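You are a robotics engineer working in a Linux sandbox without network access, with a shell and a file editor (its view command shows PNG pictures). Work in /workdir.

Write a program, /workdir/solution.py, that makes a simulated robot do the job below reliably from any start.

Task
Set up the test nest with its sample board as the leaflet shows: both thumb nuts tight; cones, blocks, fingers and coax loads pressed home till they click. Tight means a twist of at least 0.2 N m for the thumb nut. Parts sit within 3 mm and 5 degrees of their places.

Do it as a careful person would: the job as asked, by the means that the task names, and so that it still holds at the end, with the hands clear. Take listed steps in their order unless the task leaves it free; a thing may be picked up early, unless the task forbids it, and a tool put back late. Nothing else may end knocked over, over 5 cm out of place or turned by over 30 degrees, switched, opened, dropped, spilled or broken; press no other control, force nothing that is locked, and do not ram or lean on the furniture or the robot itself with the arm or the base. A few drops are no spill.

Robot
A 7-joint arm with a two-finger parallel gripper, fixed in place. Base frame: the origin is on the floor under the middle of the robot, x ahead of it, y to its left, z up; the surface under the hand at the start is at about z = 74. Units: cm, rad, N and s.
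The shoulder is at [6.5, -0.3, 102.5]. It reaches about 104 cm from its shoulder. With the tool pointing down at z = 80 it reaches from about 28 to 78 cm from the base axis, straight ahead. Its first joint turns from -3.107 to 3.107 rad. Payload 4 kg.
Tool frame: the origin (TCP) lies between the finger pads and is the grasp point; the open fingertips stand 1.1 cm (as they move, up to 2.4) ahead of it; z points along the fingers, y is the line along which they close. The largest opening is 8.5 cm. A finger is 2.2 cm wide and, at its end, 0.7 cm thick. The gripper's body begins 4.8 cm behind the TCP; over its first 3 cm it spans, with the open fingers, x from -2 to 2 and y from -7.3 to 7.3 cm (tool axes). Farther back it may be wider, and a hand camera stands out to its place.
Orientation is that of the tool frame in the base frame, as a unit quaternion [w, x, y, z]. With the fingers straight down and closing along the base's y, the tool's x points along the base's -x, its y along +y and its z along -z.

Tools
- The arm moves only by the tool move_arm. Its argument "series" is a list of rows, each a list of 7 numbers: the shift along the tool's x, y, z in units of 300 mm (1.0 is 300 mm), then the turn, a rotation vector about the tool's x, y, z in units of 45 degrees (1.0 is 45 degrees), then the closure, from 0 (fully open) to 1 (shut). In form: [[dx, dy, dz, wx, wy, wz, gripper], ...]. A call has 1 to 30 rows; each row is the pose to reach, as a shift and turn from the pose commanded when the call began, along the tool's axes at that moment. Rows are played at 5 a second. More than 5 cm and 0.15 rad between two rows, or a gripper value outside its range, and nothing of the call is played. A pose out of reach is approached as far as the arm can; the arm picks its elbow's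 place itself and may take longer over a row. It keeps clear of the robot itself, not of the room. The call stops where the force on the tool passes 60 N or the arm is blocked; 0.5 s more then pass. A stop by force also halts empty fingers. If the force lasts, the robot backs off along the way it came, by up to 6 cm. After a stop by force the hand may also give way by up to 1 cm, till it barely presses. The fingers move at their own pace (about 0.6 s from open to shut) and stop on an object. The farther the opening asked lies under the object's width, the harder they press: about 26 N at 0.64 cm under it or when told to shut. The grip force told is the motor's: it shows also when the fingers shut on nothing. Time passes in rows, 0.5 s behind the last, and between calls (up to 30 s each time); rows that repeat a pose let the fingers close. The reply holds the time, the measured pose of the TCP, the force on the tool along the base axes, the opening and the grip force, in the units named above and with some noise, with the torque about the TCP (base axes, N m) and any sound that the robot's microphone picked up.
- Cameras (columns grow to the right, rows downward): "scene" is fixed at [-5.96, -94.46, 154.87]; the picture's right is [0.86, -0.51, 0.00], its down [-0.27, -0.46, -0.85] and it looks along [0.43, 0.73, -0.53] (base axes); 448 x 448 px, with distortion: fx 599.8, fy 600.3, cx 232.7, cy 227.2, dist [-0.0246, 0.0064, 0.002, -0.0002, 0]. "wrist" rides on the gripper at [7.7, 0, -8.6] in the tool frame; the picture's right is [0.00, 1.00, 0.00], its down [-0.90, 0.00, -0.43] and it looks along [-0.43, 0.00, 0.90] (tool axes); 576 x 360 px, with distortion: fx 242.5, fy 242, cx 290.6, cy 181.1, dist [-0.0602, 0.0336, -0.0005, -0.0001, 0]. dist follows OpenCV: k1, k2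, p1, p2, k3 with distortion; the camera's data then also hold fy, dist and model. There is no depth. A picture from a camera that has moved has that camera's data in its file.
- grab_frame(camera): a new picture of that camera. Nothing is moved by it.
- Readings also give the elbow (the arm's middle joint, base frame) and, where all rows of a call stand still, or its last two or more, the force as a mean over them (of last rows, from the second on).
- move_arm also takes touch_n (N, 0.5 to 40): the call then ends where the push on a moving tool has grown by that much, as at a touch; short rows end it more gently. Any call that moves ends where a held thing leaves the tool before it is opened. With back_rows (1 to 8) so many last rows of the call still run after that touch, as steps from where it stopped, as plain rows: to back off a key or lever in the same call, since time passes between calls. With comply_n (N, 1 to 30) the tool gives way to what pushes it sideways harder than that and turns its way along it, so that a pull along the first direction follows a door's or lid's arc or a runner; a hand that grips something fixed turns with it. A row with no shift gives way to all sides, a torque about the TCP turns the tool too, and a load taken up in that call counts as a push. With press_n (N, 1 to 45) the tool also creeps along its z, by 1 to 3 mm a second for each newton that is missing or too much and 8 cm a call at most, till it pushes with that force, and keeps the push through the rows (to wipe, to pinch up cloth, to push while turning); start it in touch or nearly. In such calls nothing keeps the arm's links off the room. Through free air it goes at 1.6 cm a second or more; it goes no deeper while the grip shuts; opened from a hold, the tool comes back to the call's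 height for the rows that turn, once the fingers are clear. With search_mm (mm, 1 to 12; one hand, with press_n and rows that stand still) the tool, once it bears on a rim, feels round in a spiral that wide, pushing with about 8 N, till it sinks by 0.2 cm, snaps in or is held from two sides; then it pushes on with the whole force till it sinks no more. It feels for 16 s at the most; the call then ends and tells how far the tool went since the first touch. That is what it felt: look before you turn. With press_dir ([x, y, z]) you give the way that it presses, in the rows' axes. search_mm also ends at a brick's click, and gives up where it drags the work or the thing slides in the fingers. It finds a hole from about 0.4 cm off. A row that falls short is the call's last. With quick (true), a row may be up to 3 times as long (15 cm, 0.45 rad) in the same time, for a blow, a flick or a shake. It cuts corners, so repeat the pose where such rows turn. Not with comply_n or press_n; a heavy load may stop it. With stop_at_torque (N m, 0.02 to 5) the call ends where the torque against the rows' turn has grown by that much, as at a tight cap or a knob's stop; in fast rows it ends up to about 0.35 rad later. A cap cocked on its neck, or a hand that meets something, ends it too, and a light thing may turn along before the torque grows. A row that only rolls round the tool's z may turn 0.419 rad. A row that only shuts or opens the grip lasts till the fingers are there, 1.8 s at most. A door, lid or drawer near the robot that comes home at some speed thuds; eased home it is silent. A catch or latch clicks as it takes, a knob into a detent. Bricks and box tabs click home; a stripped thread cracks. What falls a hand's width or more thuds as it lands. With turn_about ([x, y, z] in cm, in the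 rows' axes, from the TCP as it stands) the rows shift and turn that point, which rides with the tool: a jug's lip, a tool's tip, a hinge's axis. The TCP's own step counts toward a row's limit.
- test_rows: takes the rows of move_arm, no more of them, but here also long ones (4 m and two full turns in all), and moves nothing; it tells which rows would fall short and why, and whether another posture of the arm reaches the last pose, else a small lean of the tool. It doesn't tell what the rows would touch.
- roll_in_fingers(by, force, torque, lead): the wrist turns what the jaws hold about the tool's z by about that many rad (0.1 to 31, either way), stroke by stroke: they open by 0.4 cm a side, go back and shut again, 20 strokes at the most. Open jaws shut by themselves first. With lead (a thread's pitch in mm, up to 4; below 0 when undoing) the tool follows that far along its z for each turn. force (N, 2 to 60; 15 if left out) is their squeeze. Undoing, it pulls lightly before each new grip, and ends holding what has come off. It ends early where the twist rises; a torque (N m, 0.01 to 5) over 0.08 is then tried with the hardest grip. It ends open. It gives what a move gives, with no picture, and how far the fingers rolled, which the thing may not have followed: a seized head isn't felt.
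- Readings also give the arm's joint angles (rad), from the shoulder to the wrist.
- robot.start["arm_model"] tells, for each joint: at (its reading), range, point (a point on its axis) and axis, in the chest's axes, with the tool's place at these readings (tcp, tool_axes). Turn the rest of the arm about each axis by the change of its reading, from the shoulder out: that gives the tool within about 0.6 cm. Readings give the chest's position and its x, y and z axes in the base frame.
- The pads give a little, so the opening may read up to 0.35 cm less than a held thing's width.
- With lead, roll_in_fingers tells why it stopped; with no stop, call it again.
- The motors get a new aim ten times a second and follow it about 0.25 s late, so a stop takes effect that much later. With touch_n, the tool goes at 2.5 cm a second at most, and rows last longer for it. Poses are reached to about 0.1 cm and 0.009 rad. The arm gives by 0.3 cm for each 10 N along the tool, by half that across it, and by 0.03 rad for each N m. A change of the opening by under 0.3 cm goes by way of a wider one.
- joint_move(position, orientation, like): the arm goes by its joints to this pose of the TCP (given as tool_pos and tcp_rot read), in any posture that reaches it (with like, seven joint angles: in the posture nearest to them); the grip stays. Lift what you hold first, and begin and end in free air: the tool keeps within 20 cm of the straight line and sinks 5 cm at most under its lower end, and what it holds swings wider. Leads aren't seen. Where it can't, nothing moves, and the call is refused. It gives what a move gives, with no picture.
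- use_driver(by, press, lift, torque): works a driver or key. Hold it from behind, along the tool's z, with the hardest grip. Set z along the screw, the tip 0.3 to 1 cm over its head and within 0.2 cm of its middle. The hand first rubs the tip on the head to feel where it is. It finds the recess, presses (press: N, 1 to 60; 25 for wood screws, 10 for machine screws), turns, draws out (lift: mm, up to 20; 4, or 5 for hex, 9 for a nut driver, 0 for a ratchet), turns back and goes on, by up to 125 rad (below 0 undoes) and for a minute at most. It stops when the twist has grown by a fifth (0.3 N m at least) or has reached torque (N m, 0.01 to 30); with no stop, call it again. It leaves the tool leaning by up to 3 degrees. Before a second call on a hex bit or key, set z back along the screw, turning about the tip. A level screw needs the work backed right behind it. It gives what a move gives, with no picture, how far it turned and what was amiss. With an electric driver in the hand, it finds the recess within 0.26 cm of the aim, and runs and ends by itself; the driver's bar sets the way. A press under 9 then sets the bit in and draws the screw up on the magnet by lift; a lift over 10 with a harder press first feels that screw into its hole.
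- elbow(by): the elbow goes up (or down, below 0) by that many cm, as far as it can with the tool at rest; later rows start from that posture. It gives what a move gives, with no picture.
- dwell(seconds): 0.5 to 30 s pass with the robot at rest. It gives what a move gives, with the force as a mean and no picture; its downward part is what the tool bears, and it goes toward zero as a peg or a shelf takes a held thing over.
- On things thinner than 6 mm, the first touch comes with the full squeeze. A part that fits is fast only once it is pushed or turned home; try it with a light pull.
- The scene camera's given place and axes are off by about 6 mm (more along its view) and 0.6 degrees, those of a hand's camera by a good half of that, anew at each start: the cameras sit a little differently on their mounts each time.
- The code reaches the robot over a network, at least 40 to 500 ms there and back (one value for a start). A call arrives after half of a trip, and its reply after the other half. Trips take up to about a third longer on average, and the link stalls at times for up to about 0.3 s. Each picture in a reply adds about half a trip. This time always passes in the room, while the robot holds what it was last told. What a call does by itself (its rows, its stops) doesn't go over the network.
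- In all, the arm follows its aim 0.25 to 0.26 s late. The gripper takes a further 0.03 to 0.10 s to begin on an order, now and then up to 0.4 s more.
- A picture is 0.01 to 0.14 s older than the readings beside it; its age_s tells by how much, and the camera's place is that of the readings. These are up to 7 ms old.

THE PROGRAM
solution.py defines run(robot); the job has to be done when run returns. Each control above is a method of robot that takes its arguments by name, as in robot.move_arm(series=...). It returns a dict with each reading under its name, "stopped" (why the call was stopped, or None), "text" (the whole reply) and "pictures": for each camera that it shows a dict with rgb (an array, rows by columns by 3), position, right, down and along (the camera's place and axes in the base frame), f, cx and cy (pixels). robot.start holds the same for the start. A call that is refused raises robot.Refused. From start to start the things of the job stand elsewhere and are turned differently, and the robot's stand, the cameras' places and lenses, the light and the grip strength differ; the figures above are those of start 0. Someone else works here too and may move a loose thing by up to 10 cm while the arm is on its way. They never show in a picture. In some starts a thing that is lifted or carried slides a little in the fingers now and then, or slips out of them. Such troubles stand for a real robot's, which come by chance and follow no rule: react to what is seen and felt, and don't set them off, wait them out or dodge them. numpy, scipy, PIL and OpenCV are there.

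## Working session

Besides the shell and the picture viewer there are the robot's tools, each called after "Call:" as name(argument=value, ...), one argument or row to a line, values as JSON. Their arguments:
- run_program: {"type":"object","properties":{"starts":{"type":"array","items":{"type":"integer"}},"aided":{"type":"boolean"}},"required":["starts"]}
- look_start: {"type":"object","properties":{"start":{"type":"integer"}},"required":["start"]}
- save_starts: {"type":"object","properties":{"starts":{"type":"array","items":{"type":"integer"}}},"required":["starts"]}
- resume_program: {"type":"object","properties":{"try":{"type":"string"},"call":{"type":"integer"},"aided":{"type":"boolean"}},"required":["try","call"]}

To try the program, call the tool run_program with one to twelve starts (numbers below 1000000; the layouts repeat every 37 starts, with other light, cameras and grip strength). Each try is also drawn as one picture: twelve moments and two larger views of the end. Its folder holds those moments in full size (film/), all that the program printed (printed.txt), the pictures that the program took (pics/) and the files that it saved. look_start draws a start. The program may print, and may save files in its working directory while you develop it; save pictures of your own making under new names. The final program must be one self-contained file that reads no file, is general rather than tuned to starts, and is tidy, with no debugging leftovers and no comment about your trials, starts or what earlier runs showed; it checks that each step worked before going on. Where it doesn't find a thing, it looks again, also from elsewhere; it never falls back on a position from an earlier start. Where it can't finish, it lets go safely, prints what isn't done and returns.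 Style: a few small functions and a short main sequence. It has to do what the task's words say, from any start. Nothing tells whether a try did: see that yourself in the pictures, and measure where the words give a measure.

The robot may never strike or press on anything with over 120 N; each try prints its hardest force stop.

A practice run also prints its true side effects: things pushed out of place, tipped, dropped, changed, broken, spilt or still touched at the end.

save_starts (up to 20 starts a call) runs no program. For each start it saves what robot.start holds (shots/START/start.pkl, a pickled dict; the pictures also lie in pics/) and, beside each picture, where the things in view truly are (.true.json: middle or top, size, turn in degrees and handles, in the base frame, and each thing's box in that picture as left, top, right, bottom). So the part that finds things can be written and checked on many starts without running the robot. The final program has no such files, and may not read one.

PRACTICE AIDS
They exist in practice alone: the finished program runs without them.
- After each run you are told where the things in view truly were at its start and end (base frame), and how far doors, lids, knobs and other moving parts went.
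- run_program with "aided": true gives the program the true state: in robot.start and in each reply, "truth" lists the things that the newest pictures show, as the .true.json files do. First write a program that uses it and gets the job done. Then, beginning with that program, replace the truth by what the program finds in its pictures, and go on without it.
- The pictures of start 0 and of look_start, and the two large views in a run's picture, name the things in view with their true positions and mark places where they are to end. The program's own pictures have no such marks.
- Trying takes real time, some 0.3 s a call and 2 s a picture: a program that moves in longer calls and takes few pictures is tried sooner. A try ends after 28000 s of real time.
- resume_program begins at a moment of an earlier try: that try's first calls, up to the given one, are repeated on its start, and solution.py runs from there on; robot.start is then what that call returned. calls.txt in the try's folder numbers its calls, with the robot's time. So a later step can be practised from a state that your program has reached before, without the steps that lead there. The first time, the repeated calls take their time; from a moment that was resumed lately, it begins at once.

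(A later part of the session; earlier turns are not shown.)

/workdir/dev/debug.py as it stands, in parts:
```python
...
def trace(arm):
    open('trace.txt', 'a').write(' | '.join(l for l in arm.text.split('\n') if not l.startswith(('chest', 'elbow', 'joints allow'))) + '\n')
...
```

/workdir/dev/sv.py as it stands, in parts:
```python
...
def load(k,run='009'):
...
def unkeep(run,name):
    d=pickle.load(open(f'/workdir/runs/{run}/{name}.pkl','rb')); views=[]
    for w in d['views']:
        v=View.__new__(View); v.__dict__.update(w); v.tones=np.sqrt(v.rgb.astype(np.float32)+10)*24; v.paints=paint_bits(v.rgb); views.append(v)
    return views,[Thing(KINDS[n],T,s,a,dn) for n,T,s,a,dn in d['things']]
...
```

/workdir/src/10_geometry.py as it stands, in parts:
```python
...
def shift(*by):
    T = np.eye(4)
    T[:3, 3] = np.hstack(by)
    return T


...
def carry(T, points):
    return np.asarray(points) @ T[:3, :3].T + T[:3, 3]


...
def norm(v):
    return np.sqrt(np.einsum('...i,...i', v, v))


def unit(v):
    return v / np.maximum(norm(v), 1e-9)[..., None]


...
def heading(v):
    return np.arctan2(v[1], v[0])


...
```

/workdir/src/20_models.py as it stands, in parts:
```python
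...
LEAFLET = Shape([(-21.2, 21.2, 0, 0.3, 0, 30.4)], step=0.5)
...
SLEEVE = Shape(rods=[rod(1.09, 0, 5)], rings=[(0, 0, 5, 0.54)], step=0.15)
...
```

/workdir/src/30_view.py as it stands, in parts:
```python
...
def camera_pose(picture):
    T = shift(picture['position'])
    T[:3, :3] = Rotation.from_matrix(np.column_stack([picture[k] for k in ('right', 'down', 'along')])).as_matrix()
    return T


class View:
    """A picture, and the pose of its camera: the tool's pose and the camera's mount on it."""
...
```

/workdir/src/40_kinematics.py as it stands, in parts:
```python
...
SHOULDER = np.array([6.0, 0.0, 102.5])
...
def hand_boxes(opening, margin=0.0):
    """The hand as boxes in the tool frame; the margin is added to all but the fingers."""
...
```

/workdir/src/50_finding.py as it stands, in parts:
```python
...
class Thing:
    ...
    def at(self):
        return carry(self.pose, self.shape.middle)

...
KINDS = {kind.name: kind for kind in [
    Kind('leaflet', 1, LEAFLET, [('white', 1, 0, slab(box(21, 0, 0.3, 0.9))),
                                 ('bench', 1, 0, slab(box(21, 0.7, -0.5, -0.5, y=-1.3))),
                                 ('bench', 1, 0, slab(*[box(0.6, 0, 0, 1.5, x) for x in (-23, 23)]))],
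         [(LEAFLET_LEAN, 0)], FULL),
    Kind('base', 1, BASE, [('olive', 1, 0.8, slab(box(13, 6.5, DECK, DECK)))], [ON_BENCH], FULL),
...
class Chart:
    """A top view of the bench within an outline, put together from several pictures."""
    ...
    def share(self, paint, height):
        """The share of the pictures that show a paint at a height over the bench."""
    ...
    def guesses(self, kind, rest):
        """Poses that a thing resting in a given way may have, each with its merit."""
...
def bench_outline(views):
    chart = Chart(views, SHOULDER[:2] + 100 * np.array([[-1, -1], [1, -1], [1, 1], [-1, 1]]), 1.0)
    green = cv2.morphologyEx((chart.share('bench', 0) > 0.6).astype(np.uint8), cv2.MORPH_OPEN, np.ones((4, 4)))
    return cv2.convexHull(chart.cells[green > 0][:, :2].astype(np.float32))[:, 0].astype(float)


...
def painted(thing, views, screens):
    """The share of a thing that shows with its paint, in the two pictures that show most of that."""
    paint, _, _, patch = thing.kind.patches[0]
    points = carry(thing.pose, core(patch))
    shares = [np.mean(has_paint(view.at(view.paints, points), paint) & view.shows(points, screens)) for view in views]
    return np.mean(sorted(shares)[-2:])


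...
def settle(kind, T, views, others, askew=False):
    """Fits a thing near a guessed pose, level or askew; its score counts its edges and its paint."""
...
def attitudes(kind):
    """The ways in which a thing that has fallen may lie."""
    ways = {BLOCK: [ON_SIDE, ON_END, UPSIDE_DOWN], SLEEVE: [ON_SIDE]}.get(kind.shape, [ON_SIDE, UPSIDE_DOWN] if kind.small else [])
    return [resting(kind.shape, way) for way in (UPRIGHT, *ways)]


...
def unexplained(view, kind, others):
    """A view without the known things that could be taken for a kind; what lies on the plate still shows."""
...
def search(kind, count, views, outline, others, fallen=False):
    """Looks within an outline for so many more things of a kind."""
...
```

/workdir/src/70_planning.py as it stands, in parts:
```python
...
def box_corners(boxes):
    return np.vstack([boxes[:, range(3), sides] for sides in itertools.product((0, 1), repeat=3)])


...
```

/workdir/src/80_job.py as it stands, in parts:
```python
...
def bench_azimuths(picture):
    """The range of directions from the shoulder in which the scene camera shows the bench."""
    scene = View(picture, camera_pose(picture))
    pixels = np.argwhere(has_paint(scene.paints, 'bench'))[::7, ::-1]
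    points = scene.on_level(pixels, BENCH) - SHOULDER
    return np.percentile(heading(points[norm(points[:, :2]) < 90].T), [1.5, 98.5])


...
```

View /workdir/runs/021_start35/film.png

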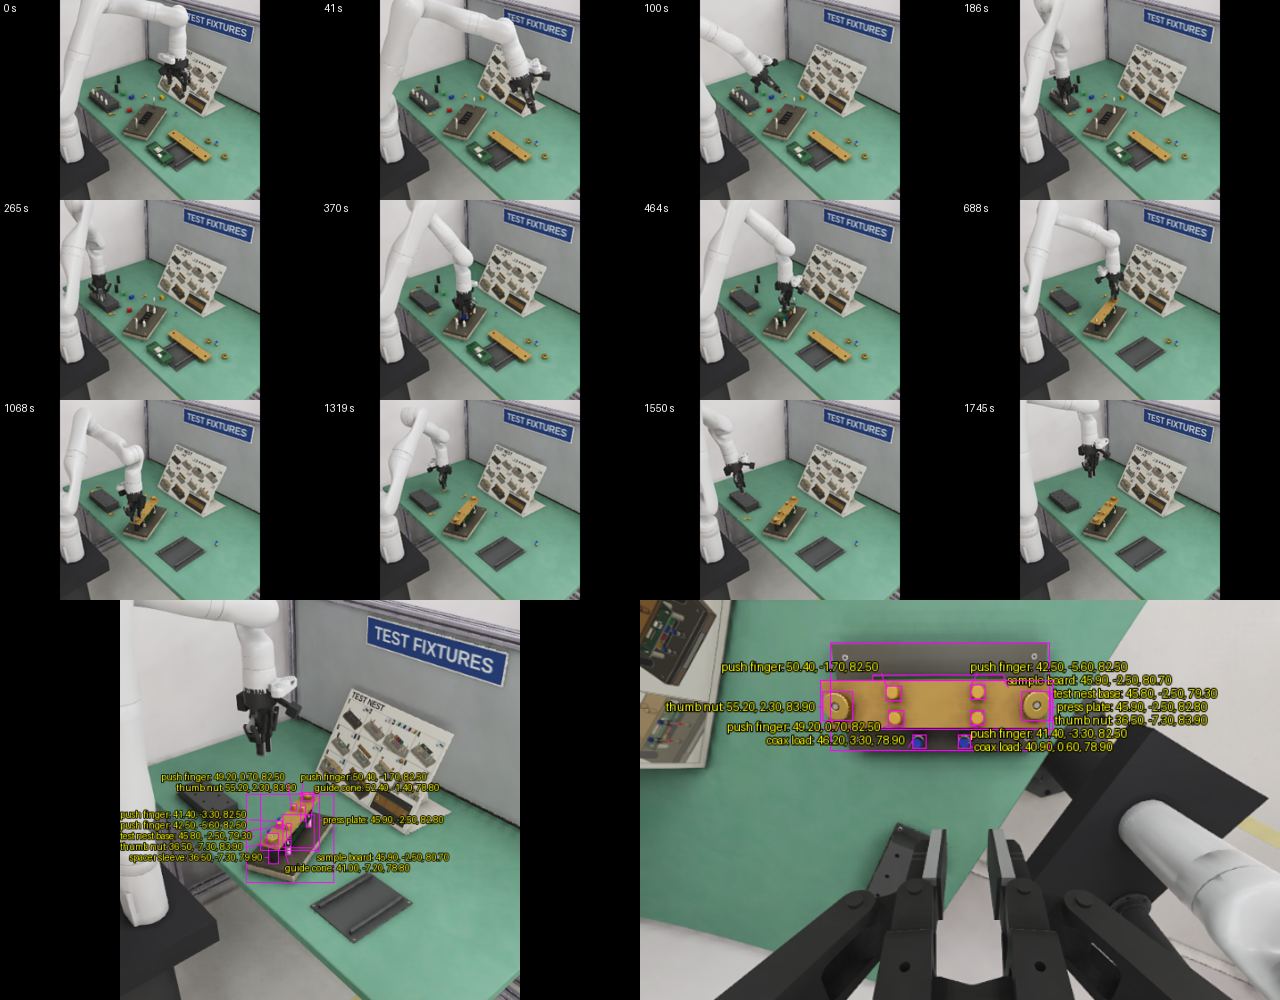

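```bash
cd /workdir && grep -l "leant\|hardest press" runs/*/trace.txt; cat dev/sv.py dev/show.py; ls runs/021_start35 runs/021_start35/film | head -40; cat runs/021_start35/printed.txt
```

```text
runs/020_start22/trace.txt
runs/021_start35/trace.txt
import pickle,time,glob,json,sys,os
for f in sorted(glob.glob('/workdir/src/[1-8]*.py')): exec(compile(open(f).read(),f,'exec'))
np.set_printoptions(precision=2,suppress=True,linewidth=200)
def P(x,y,z,yaw=0): return shift(x,y,z)@turn(yaw*Z)
def load(k,run='009'):
    d=f'/workdir/runs/{run}_start{k}/'; pics=[pickle.load(open(d+f'S{i}.pkl','rb')) for i in range(len(glob.glob(d+'S*.pkl')))]
    views=[]
    for p in pics:
        T=shift(p['tool_pos']); T[:3,:3]=p['R']; views.append(View(p,T,inv(T)@camera_pose(p))); [views[-1].cover(carry(T,list(itertools.product(*(b+[-.2,.2]))))) for b in hand_boxes(8.54)[:8]]
    truth=json.load(open(f'/workdir/shots/{k%37}/pics/000_scene.true.json'))
    truth=truth if isinstance(truth,list) else truth['things']
    for p in pics:
        for t in p['truth'] or []:
            if not any(o['name']==t['name'] and norm(np.subtract(o['centre'],t['centre']))<.6 for o in truth): truth.append(t)
    return views,truth
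class Th:
    def __init__(s,shape,pose,name=''): s.shape=shape; s.pose=pose; s.name=name
    at=property(lambda s:s.pose[:3,3])
SH={'test nest base':BASE,'sample board':BOARD,'spacer sleeve':SLEEVE,'press plate':PLATE,'guide cone':CONE,'probe block':BLOCK,'thumb nut':NUT,'push finger':FINGER}
def true_things(truth):
    out=[]
    for t in truth:
        sh=SH.get(t['name'])
        if sh is None: print('other',t); continue
        c=np.array(t['centre']); y=np.radians(t['yaw'])
        if t['name']=='push finger':
            if t['tilt']<80: continue
            T=P(*c,y)@turn(np.pi/2*X)@shift(-sh.middle)
        elif t['tilt']>2: continue
        else: T=P(c[0],c[1],t['foot_top_z'][0]+(1 if sh is CONE else 0),y)
        out.append(Th(sh,T,t['name']))
    return out
def draw(view,items,S=3,crop=None):
    im=cv2.resize(view.rgb[:,:,::-1],None,fx=S,fy=S,interpolation=cv2.INTER_CUBIC)
    for sh,T in items:
        e=visible_edges(view,sh,T,[i for i in items if i[1] is not T])[0]
        if len(e):
            for u in view.project(carry(T,e)): cv2.circle(im,tuple(int(x) for x in ((u+.5)*S-.5)*16),11,(255,0,255),-1,cv2.LINE_AA,4)
    if crop is not None:
        c,w,h=crop; u=view.project(np.array([c],float))[0]*S; im=cv2.getRectSubPix(im,(w,h),(float(u[0]),float(u[1])))
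    return im
def unkeep(run,name):
    d=pickle.load(open(f'/workdir/runs/{run}/{name}.pkl','rb')); views=[]
    for w in d['views']:
        v=View.__new__(View); v.__dict__.update(w); v.tones=np.sqrt(v.rgb.astype(np.float32)+10)*24; v.paints=paint_bits(v.rgb); views.append(v)
    return views,[Thing(KINDS[n],T,s,a,dn) for n,T,s,a,dn in d['things']]
def crop(view,im,c,w,h,S):
    u=view.project(np.array([c],float))[0]*S; return cv2.getRectSubPix(im,(w,h),(float(u[0]),float(u[1])))
# usage: show.py run name[:view][@x,y,z] ... ; draws kept views with overlay
exec(open('/workdir/dev/sv.py').read())
run=sys.argv[1]; ims=[]; S=float(os.environ.get('S',1.1)); ov=int(os.environ.get('OV',0))
for a in sys.argv[2:]:
    n,_,i=a.partition(':'); f=glob.glob(f'runs/{run}/{n}*.pkl')[0]
    views,things=unkeep(run,os.path.basename(f)[:-4])
    for v in [views[int(i)]] if i else views[:4]:
        im=draw(v,[(t.shape,t.pose) for t in things if ov and t.shape is not LEAFLET],3 if S>1.5 else 2)
        k=3 if S>1.5 else 2
        im=cv2.resize(im,None,fx=S/k,fy=S/k,interpolation=cv2.INTER_AREA)
        if S>1.5: h,w=im.shape[:2]; im=im[max(0,int(h*.45)-200):int(h*.45)+200, w//2-300:w//2+300]
        cv2.putText(im,a,(4,14),0,.5,(0,0,255)); ims.append(im)
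if len(ims)%2 and len(ims)>1: ims.append(0*ims[0])
cv2.imwrite('v/a.png',np.vstack([np.hstack(ims[i:i+2]) for i in range(0,len(ims),2)]))
runs/021_start35:
001_survey.pkl
002_see.pkl
003_see.pkl
004_hold.pkl
005_see.pkl
006_see.pkl
007_see.pkl
008_hold.pkl
009_see.pkl
010_see.pkl
011_see.pkl
012_hold.pkl
013_see.pkl
014_see.pkl
015_see.pkl
016_hold.pkl
017_see.pkl
018_see.pkl
019_see.pkl
020_hold.pkl
021_see.pkl
022_see.pkl
023_see.pkl
024_hold.pkl
025_see.pkl
026_see.pkl
027_see.pkl
028_hold.pkl
029_see.pkl
030_see.pkl
031_see.pkl
032_hold.pkl
033_see.pkl
034_see.pkl
035_see.pkl
036_hold.pkl
037_see.pkl
038_see.pkl
039_see.pkl
The test nest is set up.
left 0  cpu 218 seeks 2 5 ['MISHAP the arm was stopped on its way (stopped in row 23: the arm was ', 'MISHAP the arm was stopped on its way (stopped in row 2: the arm was b', 'MISHAP the arm was stopped on its way (the arm was blocked (forearm on'] 
```

```bash
cd /workdir && grep -n "leant" runs/020_start22/trace.txt | cut -c1-520; python3 - <<'E'
import cv2,numpy as np
ims=[cv2.resize(cv2.imread(f'shots/{k}/pics/000_scene.png'),(200,200),interpolation=cv2.INTER_AREA) for k in range(37)]
for k,im in enumerate(ims): cv2.putText(im,str(k),(3,14),0,.5,(0,0,255),2)
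ims+= [0*ims[0]]*3
cv2.imwrite('v/a.png',np.vstack([np.hstack(ims[i:i+8]) for i in range(0,40,8)]))
E
```

```text
112:time: 346.8 | tool_pos: [30.91, 55.55, 85.65] | tcp_rot: [0.093, 0.85, -0.166, 0.491] | wrist_force: [0.3, -1.0, -0.5] | moment: [-0.02, -0.02, 0.0] | grip_width: 4.41 | gripper_force: 0.0 | joint angles: [1.583, 1.194, 0.035, 0.944, 0.908, 1.56, -2.236] | the forearm leant on something, up to 41 N | hardest press of base, trunk or arm so far: 41 N
113:time: 348.5 | tool_pos: [30.85, 54.61, 85.29] | tcp_rot: [0.088, 0.85, -0.169, 0.491] | wrist_force: [0.5, -0.2, 0.9] | moment: [0.01, 0.0, 0.01] | grip_width: 4.41 | gripper_force: 0.1 | joint angles: [1.587, 1.166, 0.038, 1.019, 0.908, 1.524, -2.283] | the forearm leant on something, up to 54 N | hardest press of base, trunk or arm so far: 51 N | stops so far: 1 | stopped in row 2: the arm was blocked (forearm on something outside); the commanded pose is now the measured one
116:time: 353.9 | tool_pos: [29.71, 55.47, 86.38] | tcp_rot: [0.075, 0.853, -0.164, 0.49] | wrist_force: [0.0, 0.0, -0.7] | moment: [-0.01, -0.03, -0.02] | grip_width: 4.41 | gripper_force: 0.1 | joint angles: [1.609, 1.147, 0.045, 1.019, 0.901, 1.518, -2.278] | the forearm leant on something, up to 74 N | hardest press of base, trunk or arm so far: 73 N | stops so far: 2 | stopped in row 3: the arm was blocked (forearm on something outside); the commanded pose is now the measured one
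119:time: 359.7 | tool_pos: [28.76, 55.34, 87.67] | tcp_rot: [0.08, 0.854, -0.157, 0.489] | wrist_force: [0.5, -1.5, 1.2] | moment: [-0.03, 0.02, 0.01] | grip_width: 4.41 | gripper_force: 0.0 | joint angles: [1.627, 1.126, 0.051, 1.021, 0.89, 1.541, -2.251] | the forearm leant on something, up to 72 N | hardest press of base, trunk or arm so far: 73 N | stops so far: 3 | stopped in row 3: the arm was blocked (forearm on something outside); the commanded pose is now the measured one
```

View /workdir/v/a.png

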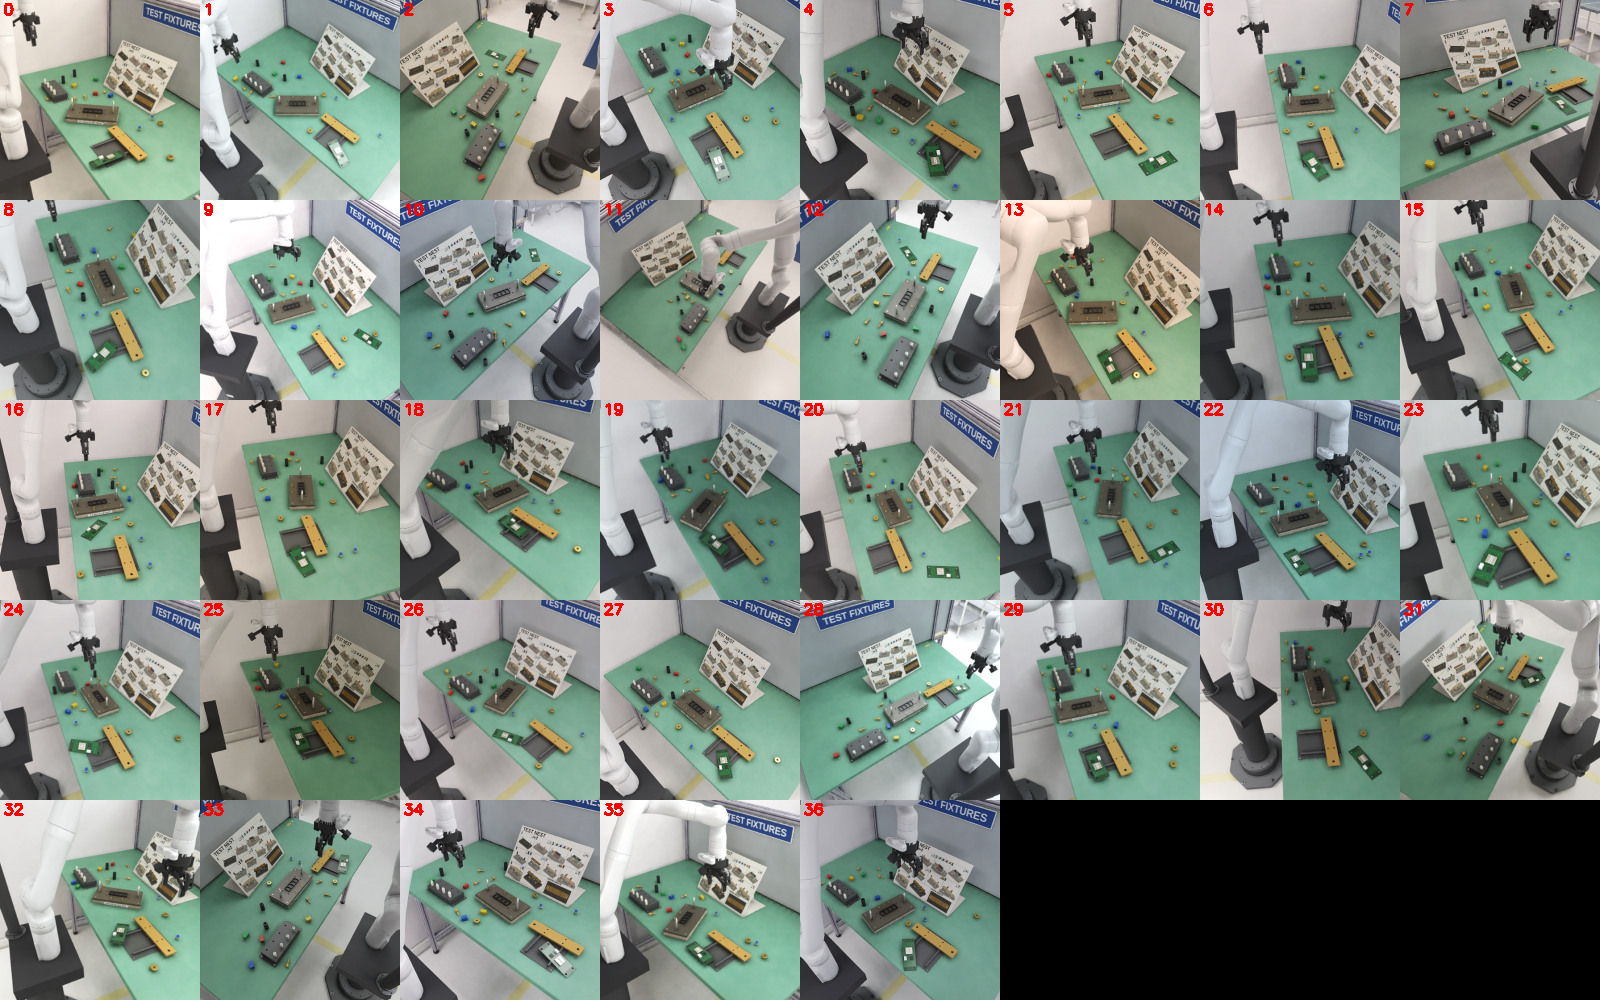

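```bash
cd /workdir && cat > dev/t23.py <<'E'
exec(open('/workdir/dev/sv.py').read())
import re
def rect(outline):
    pts=cv2.boxPoints(cv2.minAreaRect(outline.astype(np.float32))).astype(float); mid=pts.mean(0); out=[]
    for a,b in zip(pts,np.roll(pts,1,0)):
        n=unit((a+b)/2-mid); out.append((round(np.degrees(heading(n))),round((a-SHOULDER[:2])@n,1),n))
    return sorted(out,key=lambda o:o[0])
for d in sorted(glob.glob('runs/02[01]_start*'),key=lambda d:int(d.split('start')[-1])):
    views,things=unkeep(os.path.basename(d),'001_survey'); k=int(d.split('start')[-1])
    r=rect(bench_outline(views))
    sc=pickle.load(open(f'shots/{k}/start.pkl','rb'))['pictures']['scene']; v=View(sc,camera_pose(sc))
    r2=rect(bench_outline([v])) if 0 else None
    rows=[]
    for l in open(d+'/trace.txt'):
        p=eval(re.search(r'tool_pos: (\[.*?\])',l).group(1)); w,*xyz=eval(re.search(r'tcp_rot: (\[.*?\])',l).group(1)); T=shift(p); T[:3,:3]=Rotation.from_quat([*xyz,w]).as_matrix()
        rows.append((float(l.split()[1]),carry(T,box_corners(hand_boxes(8.5)))[:,:2]-SHOULDER[:2],carry(T,(0,0,-31))[:2]-SHOULDER[:2]))
    s=''
    for a,dist,n in r:
        if dist>0:
            g=[(dist-(h@n).max(),t,dist-w@n) for t,h,w in rows]; s+=' | %d: %.0f hand %.1f@%d wrist %.1f'%(a,dist,*min(g)[:2],min(x[2] for x in g))
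        else: s+=' | %d: %.0f'%(a,dist)
    print(k,np.degrees(bench_azimuths(sc)).round(),s)
E
python3 dev/t23.py
```

```text
13 [-45.  63.]  | -90: 53 hand 5.0@20 wrist 19.3 | 0: 99 hand 19.9@554 wrist 27.7 | 90: 75 hand 10.1@319 wrist 22.7 | 180: -29
14 [-53.  58.]  | -90: 63 hand 9.9@24 wrist 24.8 | 0: 99 hand 29.1@685 wrist 37.8 | 90: 65 hand 8.2@438 wrist 19.2 | 180: -29
15 [-58.  65.]  | -90: 53 hand -19.3@611 wrist -10.6 | 0: 94 hand 14.8@1253 wrist 22.5 | 90: 75 hand 5.6@1661 wrist 14.0 | 180: -24
16 [-57.  67.]  | -90: 53 hand -6.2@132 wrist 5.1 | 0: 89 hand 13.1@1429 wrist 21.3 | 90: 75 hand 8.6@642 wrist 17.1 | 180: -19
17 [-60.  65.]  | -90: 53 hand -8.4@1734 wrist 9.8 | 0: 94 hand 17.2@1822 wrist 32.9 | 90: 75 hand 10.8@1753 wrist 26.8 | 180: -24
18 [-64.  53.]  | -90: 58 hand -1.7@22 wrist 15.0 | 0: 94 hand 25.6@515 wrist 35.6 | 90: 70 hand 17.2@34 wrist 27.0 | 180: -24
19 [-52.  60.]  | -90: 58 hand 5.3@22 wrist 20.1 | 0: 99 hand 22.3@439 wrist 30.9 | 90: 70 hand 2.8@1472 wrist 12.0 | 180: -29
20 [-54.  67.]  | -90: 53 hand -4.5@147 wrist 11.4 | 0: 94 hand 22.1@1115 wrist 30.1 | 90: 75 hand 10.0@560 wrist 16.0 | 180: -24
21 [-51.  61.]  | -90: 53 hand -19.6@901 wrist -10.9 | 0: 99 hand 13.4@1613 wrist 28.6 | 90: 75 hand 13.4@1283 wrist 26.9 | 180: -29
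22 [-67.  64.]  | -90: 63 hand 1.9@36 wrist 18.9 | 0: 89 hand 19.8@622 wrist 28.8 | 90: 65 hand -7.7@346 wrist -0.5 | 180: -19
23 [-57.  69.]  | -90: 58 hand -10.2@425 wrist -3.0 | 0: 89 hand 17.1@785 wrist 25.7 | 90: 70 hand 7.4@755 wrist 15.8 | 180: -19
24 [-52.  58.]  | -90: 58 hand -2.0@353 wrist 5.9 | 0: 99 hand 28.7@462 wrist 36.3 | 90: 70 hand 10.1@1153 wrist 26.9 | 180: -29
25 [-55.  56.]  | -90: 63 hand 8.2@36 wrist 21.9 | 0: 100 hand 24.6@1299 wrist 32.7 | 90: 65 hand 4.6@1485 wrist 12.3 | 180: -34
26 [-59.  51.]  | -90: 68 hand 11.1@24 wrist 24.4 | 0: 96 hand 18.2@573 wrist 28.1 | 90: 60 hand -6.7@1157 wrist 1.3 | 180: -34
27 [-51.  63.]  | -90: 53 hand 0.3@732 wrist 8.8 | 0: 99 hand 22.2@327 wrist 31.5 | 90: 75 hand 5.5@414 wrist 16.0 | 180: -29
28 [-53.  67.]  | -90: 53 hand -0.2@42 wrist 13.3 | 0: 96 hand 20.8@1414 wrist 29.1 | 90: 75 hand 9.5@344 wrist 18.0 | 180: -29
29 [-47.  58.]  | -90: 58 hand 8.7@33 wrist 23.2 | 0: 96 hand 12.9@521 wrist 28.4 | 90: 70 hand 4.8@337 wrist 14.6 | 180: -34
30 [-112.   13.]  | -135: 67 hand 6.2@22 wrist 19.2 | -45: 90 hand 19.6@1197 wrist 28.2 | 45: 62 hand 0.9@1411 wrist 9.4 | 135: -19
31 [-59.  63.]  | -90: 58 hand 0.6@961 wrist 16.6 | 0: 94 hand 17.4@1688 wrist 25.5 | 90: 70 hand 10.7@946 wrist 20.8 | 180: -24
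32 [-52.  67.]  | -90: 43 hand -13.4@828 wrist 3.9 | 0: 94 hand 15.1@1107 wrist 24.8 | 90: 85 hand 16.4@338 wrist 26.8 | 180: -24
33 [-61.  56.]  | -90: 68 hand 10.0@45 wrist 25.2 | 0: 99 hand 21.8@1584 wrist 31.3 | 90: 60 hand -7.7@1225 wrist 0.6 | 180: -29
34 [-50.  54.]  | -90: 58 hand 3.4@470 wrist 11.9 | 0: 96 hand 10.7@511 wrist 23.6 | 90: 70 hand 9.6@1409 wrist 18.2 | 180: -34
35 [-65.  60.]  | -90: 63 hand 2.7@42 wrist 16.9 | 0: 93 hand 19.4@1374 wrist 28.1 | 90: 65 hand -9.0@1139 wrist -0.9 | 180: -24
36 [-58.  59.]  | -90: 58 hand 1.6@43 wrist 17.5 | 0: 90 hand 11.3@817 wrist 25.2 | 90: 70 hand 7.3@316 wrist 15.7 | 180: -24
```

```bash
cd /workdir && cat dev/at.py dev/t22.py; ls runs/021_start32 | tail -20; python3 dev/at.py 021_start32/058 61.5,-23.5,76.5 53.27,-5.44,75.09 80.64,16.19,75.09 27.87,-3.02,75.09
```

```text
# usage: at.py run/name x,y,z [n] ... : crops of the n nearest views round a point, raw and with known things
exec(open('/workdir/dev/sv.py').read())
rows=[]; W=int(os.environ.get('W',240)); S=int(os.environ.get('S',3))
for a,p in zip(sys.argv[1::2],sys.argv[2::2]):
    run,n=a.split('/'); f=glob.glob(f'runs/{run}/{n}*.pkl')[0]; at=np.array(eval(p),float)
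    views,things=unkeep(run,os.path.basename(f)[:-4])
    vs=sorted([v for v in views if v.shows(at[None])[0]],key=lambda v:norm(v.eye-at))[:4]
    it=[(t.shape,t.pose) for t in things if t.shape is not LEAFLET and norm(t.at-at)<t.shape.radius+8]
    rows.append(np.hstack([crop(v,draw(v,it*(i==4),S),at,W,W,S) for i,v in enumerate((vs*4)[:4]+vs[:1])]))
cv2.imwrite('v/a.png',np.vstack(rows))
# offline seek: args run/NNN kind [keep-last]
exec(open('/workdir/dev/sv.py').read())
for a in sys.argv[1:]:
    a,name=a.split(':'); name=name.replace('_',' '); run,n=a.split('/')
    views,things=unkeep(run,os.path.basename(glob.glob(f'runs/{run}/{n}*.pkl')[0])[:-4])
    outline=bench_outline(unkeep(run,'001_survey')[0]); kind=KINDS[name]
    L=open(f'runs/{run}/log.txt').read().split('\n'); i=[j for j,l in enumerate(L) if l.startswith(f'  [{n}')][0]
    had='[]' not in L[i-1].split('TRUE')[0]; old=things[-1] if had else None
    others=things[:-1] if had else things
    if run.startswith('019'):
        if sum(t.kind is kind for t in others)==kind.count:
            c=[t for t in others if t.kind is kind and not t.done]
            sc=[settle(kind,t.pose,views,[o for o in others if o is not t]).score+ (not any(v.shows(t.at[None])[0] for v in views)) for t in c]; others.remove(c[int(np.argmin(sc))])
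    t0=time.time(); found=search(kind,1,views,outline,others,True)
    print(a,name,len(views),'old',old and (old.at,old.pose[2,2].round(2)),'new',[(round(float(t.score),2),t.at,float(t.pose[2,2].round(2)),t.askew) for t in found],round(time.time()-t0),'s', L[i-1].split('TRUE')[1] if 'TRUE' in L[i-1] else '',flush=True)
053_see.pkl
054_mishap.pkl
055_seek.pkl
056_seek.pkl
057_seek.pkl
058_seek.pkl
059_seek.pkl
060_seek.pkl
061_seek.pkl
062_seek.pkl
063_seek.pkl
064_seek.pkl
calls.txt
film
film.png
log.txt
pics
printed.txt
solution.py
trace.txtTraceback (most recent call last):
  File "/workdir/dev/at.py", line 5, in <module>
    run,n=a.split('/'); f=glob.glob(f'runs/{run}/{n}*.pkl')[0]; at=np.array(eval(p),float)
    ^^^^^
ValueError: not enough values to unpack (expected 2, got 1)
```

View /workdir/v/a.png

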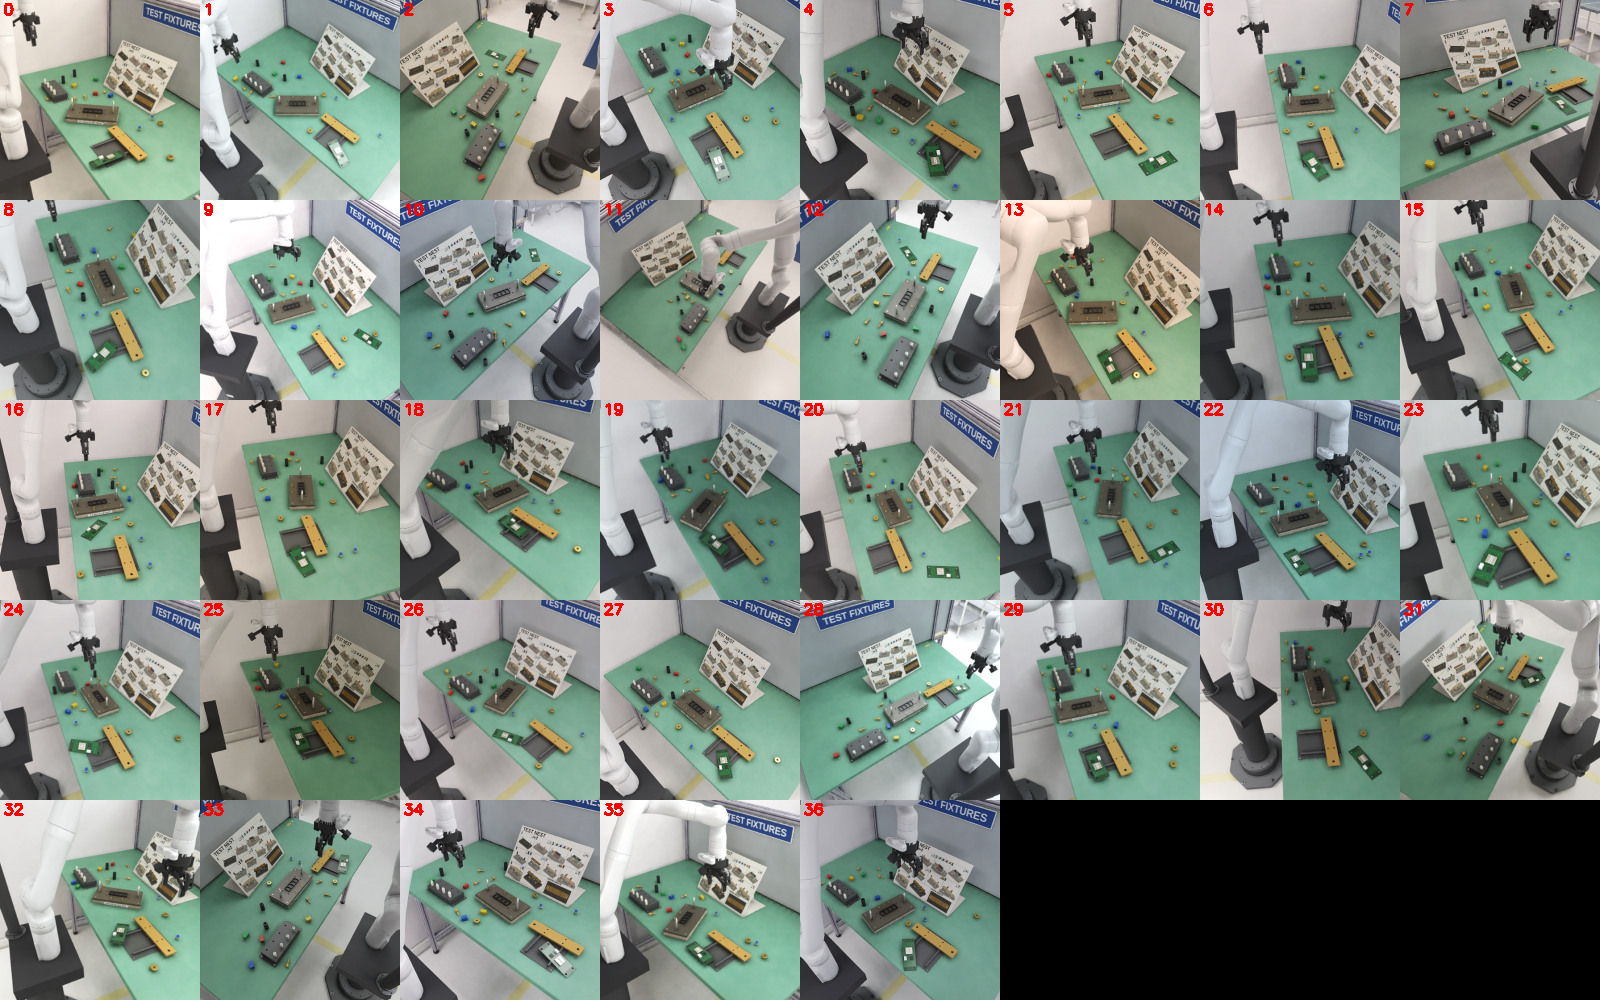

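```bash
cd /workdir && rm v/a.png; R=021_start32; python3 dev/at.py $R/064 61.5,-23.5,76.5 $R/058 61.5,-23.5,76.5 $R/055 53.27,-5.44,75.09 $R/057 80.64,16.19,75.09 && grep -n "held thing left" runs/$R/trace.txt | cut -c1-400
```

```text
242:time: 590.7 | tool_pos: [63.23, -7.35, 93.91] | tcp_rot: [0.001, 0.954, -0.299, 0.0] | wrist_force: [0.2, 2.3, -0.6] | moment: [-0.15, 0.02, -0.02] | grip_width: 0.0 | gripper_force: 24.2 | joint angles: [-0.033, 0.717, 0.192, 1.161, -0.131, 1.274, -0.389] | heard: thud | stopped in row 11: the held thing left the tool; the commanded pose is now the measured one
```

View /workdir/v/a.png

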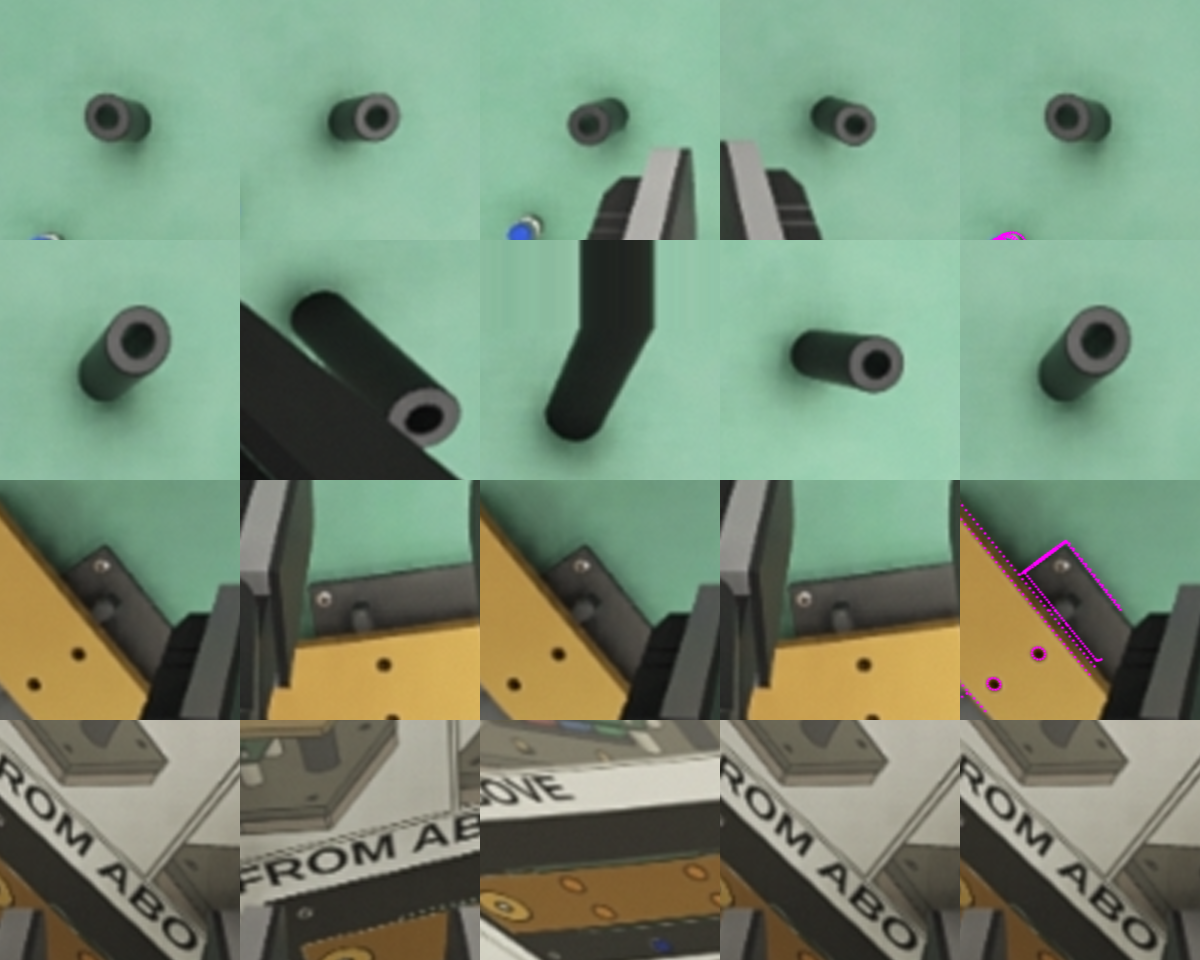

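```bash
cd /workdir && cat > dev/t24.py <<'E'
exec(open('/workdir/dev/sv.py').read())
run='021_start32'
views,things=unkeep(run,'064_seek'); outline=bench_outline(unkeep(run,'001_survey')[0]); kind=KINDS['sleeve']
print([(t.kind.name,t.at) for t in things if not t.kind.small])
vs=[unexplained(v,kind,things) for v in views]; chart=Chart(vs,outline,0.4)
g=sorted([(w,T) for r in attitudes(kind) for w,T in chart.guesses(kind,r)],key=lambda g:-g[0])
for w,T in g[:12]: print(round(w,2),carry(T,SLEEVE.middle),T[2,2].round(1))
print([(i,round(w,2),carry(T,SLEEVE.middle)) for i,(w,T) in enumerate(g) if norm(carry(T,SLEEVE.middle)-(61.5,-23.5,76.5))<3])
t=settle(kind,shift(61.5,-23.5,74),vs,things); print(t.score,painted(t,vs,[]))
v=sorted(views,key=lambda v:norm(v.eye-t.at))[0]
for p in [(0.8,0,5),(1,0,2),(-1,0,2),(0,1,2),(0,-1,2)]: print(v.at(v.rgb,carry(t.pose,[p])), v.at(v.paints,carry(t.pose,[p])))
cv2.imwrite('v/a.png',cv2.resize(np.hstack([chart.share('black',h)[::-1]*255 for h in (1,2.5)]),None,fx=2,fy=2))
E
python3 dev/t24.py
```

```text
[('base', array([48.83, 21.45, 79.35])), ('leaflet', array([43.58, 92.52, 87.09])), ('plate', array([ 49.54, -10.5 ,  76.  ])), ('holder', array([39.55, 50.48, 75.7 ])), ('board', array([48.83, 21.45, 80.66])), ('tray', array([ 44.54, -10.5 ,  74.8 ]))]
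0.54 [49.6  20.6  75.09] 0.0
0.44 [47.6 19.8 76.5] 1.0
0.43 [46.8  21.8  75.09] 0.0
0.41 [77.2 23.8 76.5] 1.0
0.4 [77.6  25.   75.09] 0.0
0.39 [32.8 19.8 76.5] 1.0
0.38 [52.8 21.  76.5] 1.0
0.36 [44.4  23.   75.09] 0.0
0.36 [44.  22.2 76.5] 1.0
0.35 [ 98.4  -41.8   75.09] 0.0
0.34 [ 97.6 -41.   76.5] 1.0
0.34 [50.4 17.8 76.5] 1.0
[(16, np.float32(0.29), array([ 62. , -23.4,  76.5])), (23, np.float32(0.26), array([ 62.  , -23.  ,  75.09]))]
0.8545491799678734 0.898989898989899
[[150 197 171]] [3]
[[144 195 167]] [3]
[[143 194 166]] [3]
[[142 192 162]] [3]
[[148 196 168]] [3][ WARN:0@5.235] global loadsave.cpp:1063 imwrite_ Unsupported depth image for selected encoder is fallbacked to CV_8U.
```

```bash
cd /workdir && cat > dev/t25.py <<'E'
exec(open('/workdir/dev/sv.py').read())
for d in sorted(glob.glob('runs/0[12][019]_start*'),key=lambda d:int(d.split('start')[-1])):
    if not os.path.exists(d+'/001_survey.pkl'): continue
    k=int(d.split('start')[-1]); th=pickle.load(open(d+'/001_survey.pkl','rb'))['things']
    L=[(carry(T,LEAFLET.middle),round(s,2),round(np.degrees(heading(T[:,0])))) for n,T,s,*_ in th if n=='leaflet']
    tr=json.load(open(f'shots/{k%37}/pics/000_scene.true.json')); tr=tr if isinstance(tr,list) else tr['things']
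    print(d[5:],L,[(t['centre'],t['yaw']) for t in tr if 'leaflet' in t['name']], [(n,round(s,2)) for n,T,s,*_ in th if n in('tray','holder')])
E
python3 dev/t25.py; cat dev/t14.py
```

```text
019_start1 [(array([92.74, -2.64, 87.09]), 0.54, -101)] [] [('holder', 0.5), ('tray', 0.57)]
019_start2 [(array([85.79,  7.23, 87.09]), 0.48, -98)] [] [('holder', 0.53), ('tray', 0.61)]
019_start3 [(array([81.87, 10.46, 87.09]), 0.56, -79)] [] [('holder', 0.58), ('tray', 0.58)]
019_start4 [(array([71.34, -0.44, 87.09]), 0.52, -106)] [] [('holder', 0.53), ('tray', 0.5)]
019_start5 [(array([84.76,  4.06, 87.09]), 0.56, -87)] [] [('holder', 0.63), ('tray', 0.55)]
019_start6 [(array([91.45, 10.01, 87.09]), 0.61, -76)] [] [('holder', 0.56), ('tray', 0.58)]
019_start7 [(array([77.01, 11.41, 87.09]), 0.59, -77)] [] [('holder', 0.52), ('tray', 0.56)]
019_start8 [(array([73.23,  7.07, 87.09]), 0.5, -90)] [] [('holder', 0.6), ('tray', 0.56)]
019_start9 [(array([ 62.24, -51.94,  87.09]), 0.53, -138)] [] [('holder', 0.54), ('tray', 0.59)]
019_start10 [(array([81.07, 21.34, 87.09]), 0.52, -84)] [] [('holder', 0.5), ('tray', 0.56)]
019_start11 [(array([81.1 , 14.97, 87.09]), 0.5, -104)] [] [('holder', 0.55), ('tray', 0.56)]
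019_start12 [(array([74.26,  9.11, 87.09]), 0.49, -94)] [] [('holder', 0.67), ('tray', 0.57)]
020_start13 [(array([85.49,  6.32, 87.09]), 0.49, -94)] [] [('holder', 0.52), ('tray', 0.5)]
020_start14 [(array([86.62,  2.64, 87.09]), 0.62, -87)] [] [('holder', 0.65), ('tray', 0.58)]
020_start15 [(array([82.74, 12.9 , 87.09]), 0.55, -90)] [] [('holder', 0.57), ('tray', 0.53)]
020_start16 [(array([76.71, 16.86, 87.09]), 0.45, -82)] [] [('holder', 0.59), ('tray', 0.5)]
020_start17 [(array([82.71, 10.08, 87.09]), 0.66, -87)] [] [('holder', 0.58), ('tray', 0.56)]
020_start18 [(array([82.62,  2.29, 87.09]), 0.51, -96)] [] [('holder', 0.7), ('tray', 0.56)]
020_start19 [(array([83.65, 18.64, 87.09]), 0.54, -90)] [] [('holder', 0.51), ('tray', 0.51)]
020_start20 [(array([82.05,  2.34, 87.09]), 0.41, -84)] [] [('holder', 0.56), ('tray', 0.55)]
020_start21 [(array([42.73, 82.59, 87.09]), 0.52, 0)] [] [('holder', 0.57), ('tray', 0.56)]
020_start22 [(array([76.51, -8.75, 87.09]), 0.46, -100)] [] [('holder', 0.55), ('tray', 0.56)]
020_start23 [(array([76.34,  0.04, 87.09]), 0.49, -93)] [] [('holder', 0.55), ('tray', 0.45)]
020_start24 [(array([83.34,  5.52, 87.09]), 0.52, -81)] [] [('holder', 0.49), ('tray', 0.59)]
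021_start25 [(array([87.8 ,  5.04, 87.09]), 0.59, -83)] [] [('holder', 0.59), ('tray', 0.5)]
021_start26 [(array([90.1 ,  3.17, 87.09]), 0.54, -86)] [] [('holder', 0.65), ('tray', 0.57)]
021_start27 [(array([85.98,  9.12, 87.09]), 0.53, -97)] [] [('holder', 0.6), ('tray', 0.54)]
021_start28 [(array([84.61, -2.05, 87.09]), 0.48, -84)] [] [('holder', 0.67), ('tray', 0.55)]
021_start29 [(array([89.48,  7.01, 87.09]), 0.57, -76)] [] [('holder', 0.63), ('tray', 0.56)]
021_start30 [(array([ 58.45, -48.88,  87.09]), 0.48, -127)] [] [('holder', 0.73), ('tray', 0.58)]
021_start31 [(array([78.64, -5.  , 87.09]), 0.61, -95)] [] [('holder', 0.65), ('tray', 0.5)]
021_start32 [(array([43.58, 92.52, 87.09]), 0.51, 0)] [] [('holder', 0.56), ('tray', 0.56)]
021_start33 [(array([87.04, -7.1 , 87.09]), 0.56, -84)] [] [('holder', 0.62), ('tray', 0.62)]
021_start34 [(array([89.8 ,  0.27, 87.09]), 0.62, -92)] [] [('holder', 0.57), ('tray', 0.61)]
021_start35 [(array([81.54,  1.49, 87.09]), 0.59, -94)] [] [('holder', 0.58), ('tray', 0.54)]
021_start36 [(array([75.29, -1.29, 87.09]), 0.48, -89)] [] [('holder', 0.64), ('tray', 0.59)]
exec(open('/workdir/dev/sv.py').read())
for run in sys.argv[1:]:
    views,things=unkeep(run,os.path.basename(sorted(glob.glob(f'runs/{run}/*survey.pkl'))[0])[:-4])
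    outline=bench_outline(views); T=things[:1]; t0=time.time(); lack=lambda k:k.count-sum(t.kind is k for t in T); late=[]
    T+=[t for t in things if t.shape is LEAFLET]
    for fallen in False,True:
        for k in KINDS.values():
            if lack(k):
                new=search(k,lack(k),views,outline,T,fallen); T+=new
                if fallen: late+=[(t.kind.name,round(t.score,2),t.at,t.pose[2,2].round(2),t.askew) for t in new]
    odd=[(t.kind.name,t.at,round(t.score,2)) for t in T if not any(o.kind is t.kind and norm(o.at-t.at)<.4 for o in things)]
    print(run,round(time.time()-t0),[k.name for k in KINDS.values() if lack(k)],sorted((round(float(t.score),2),t.kind.name) for t in T)[:3],'late',late,'odd',odd)
```

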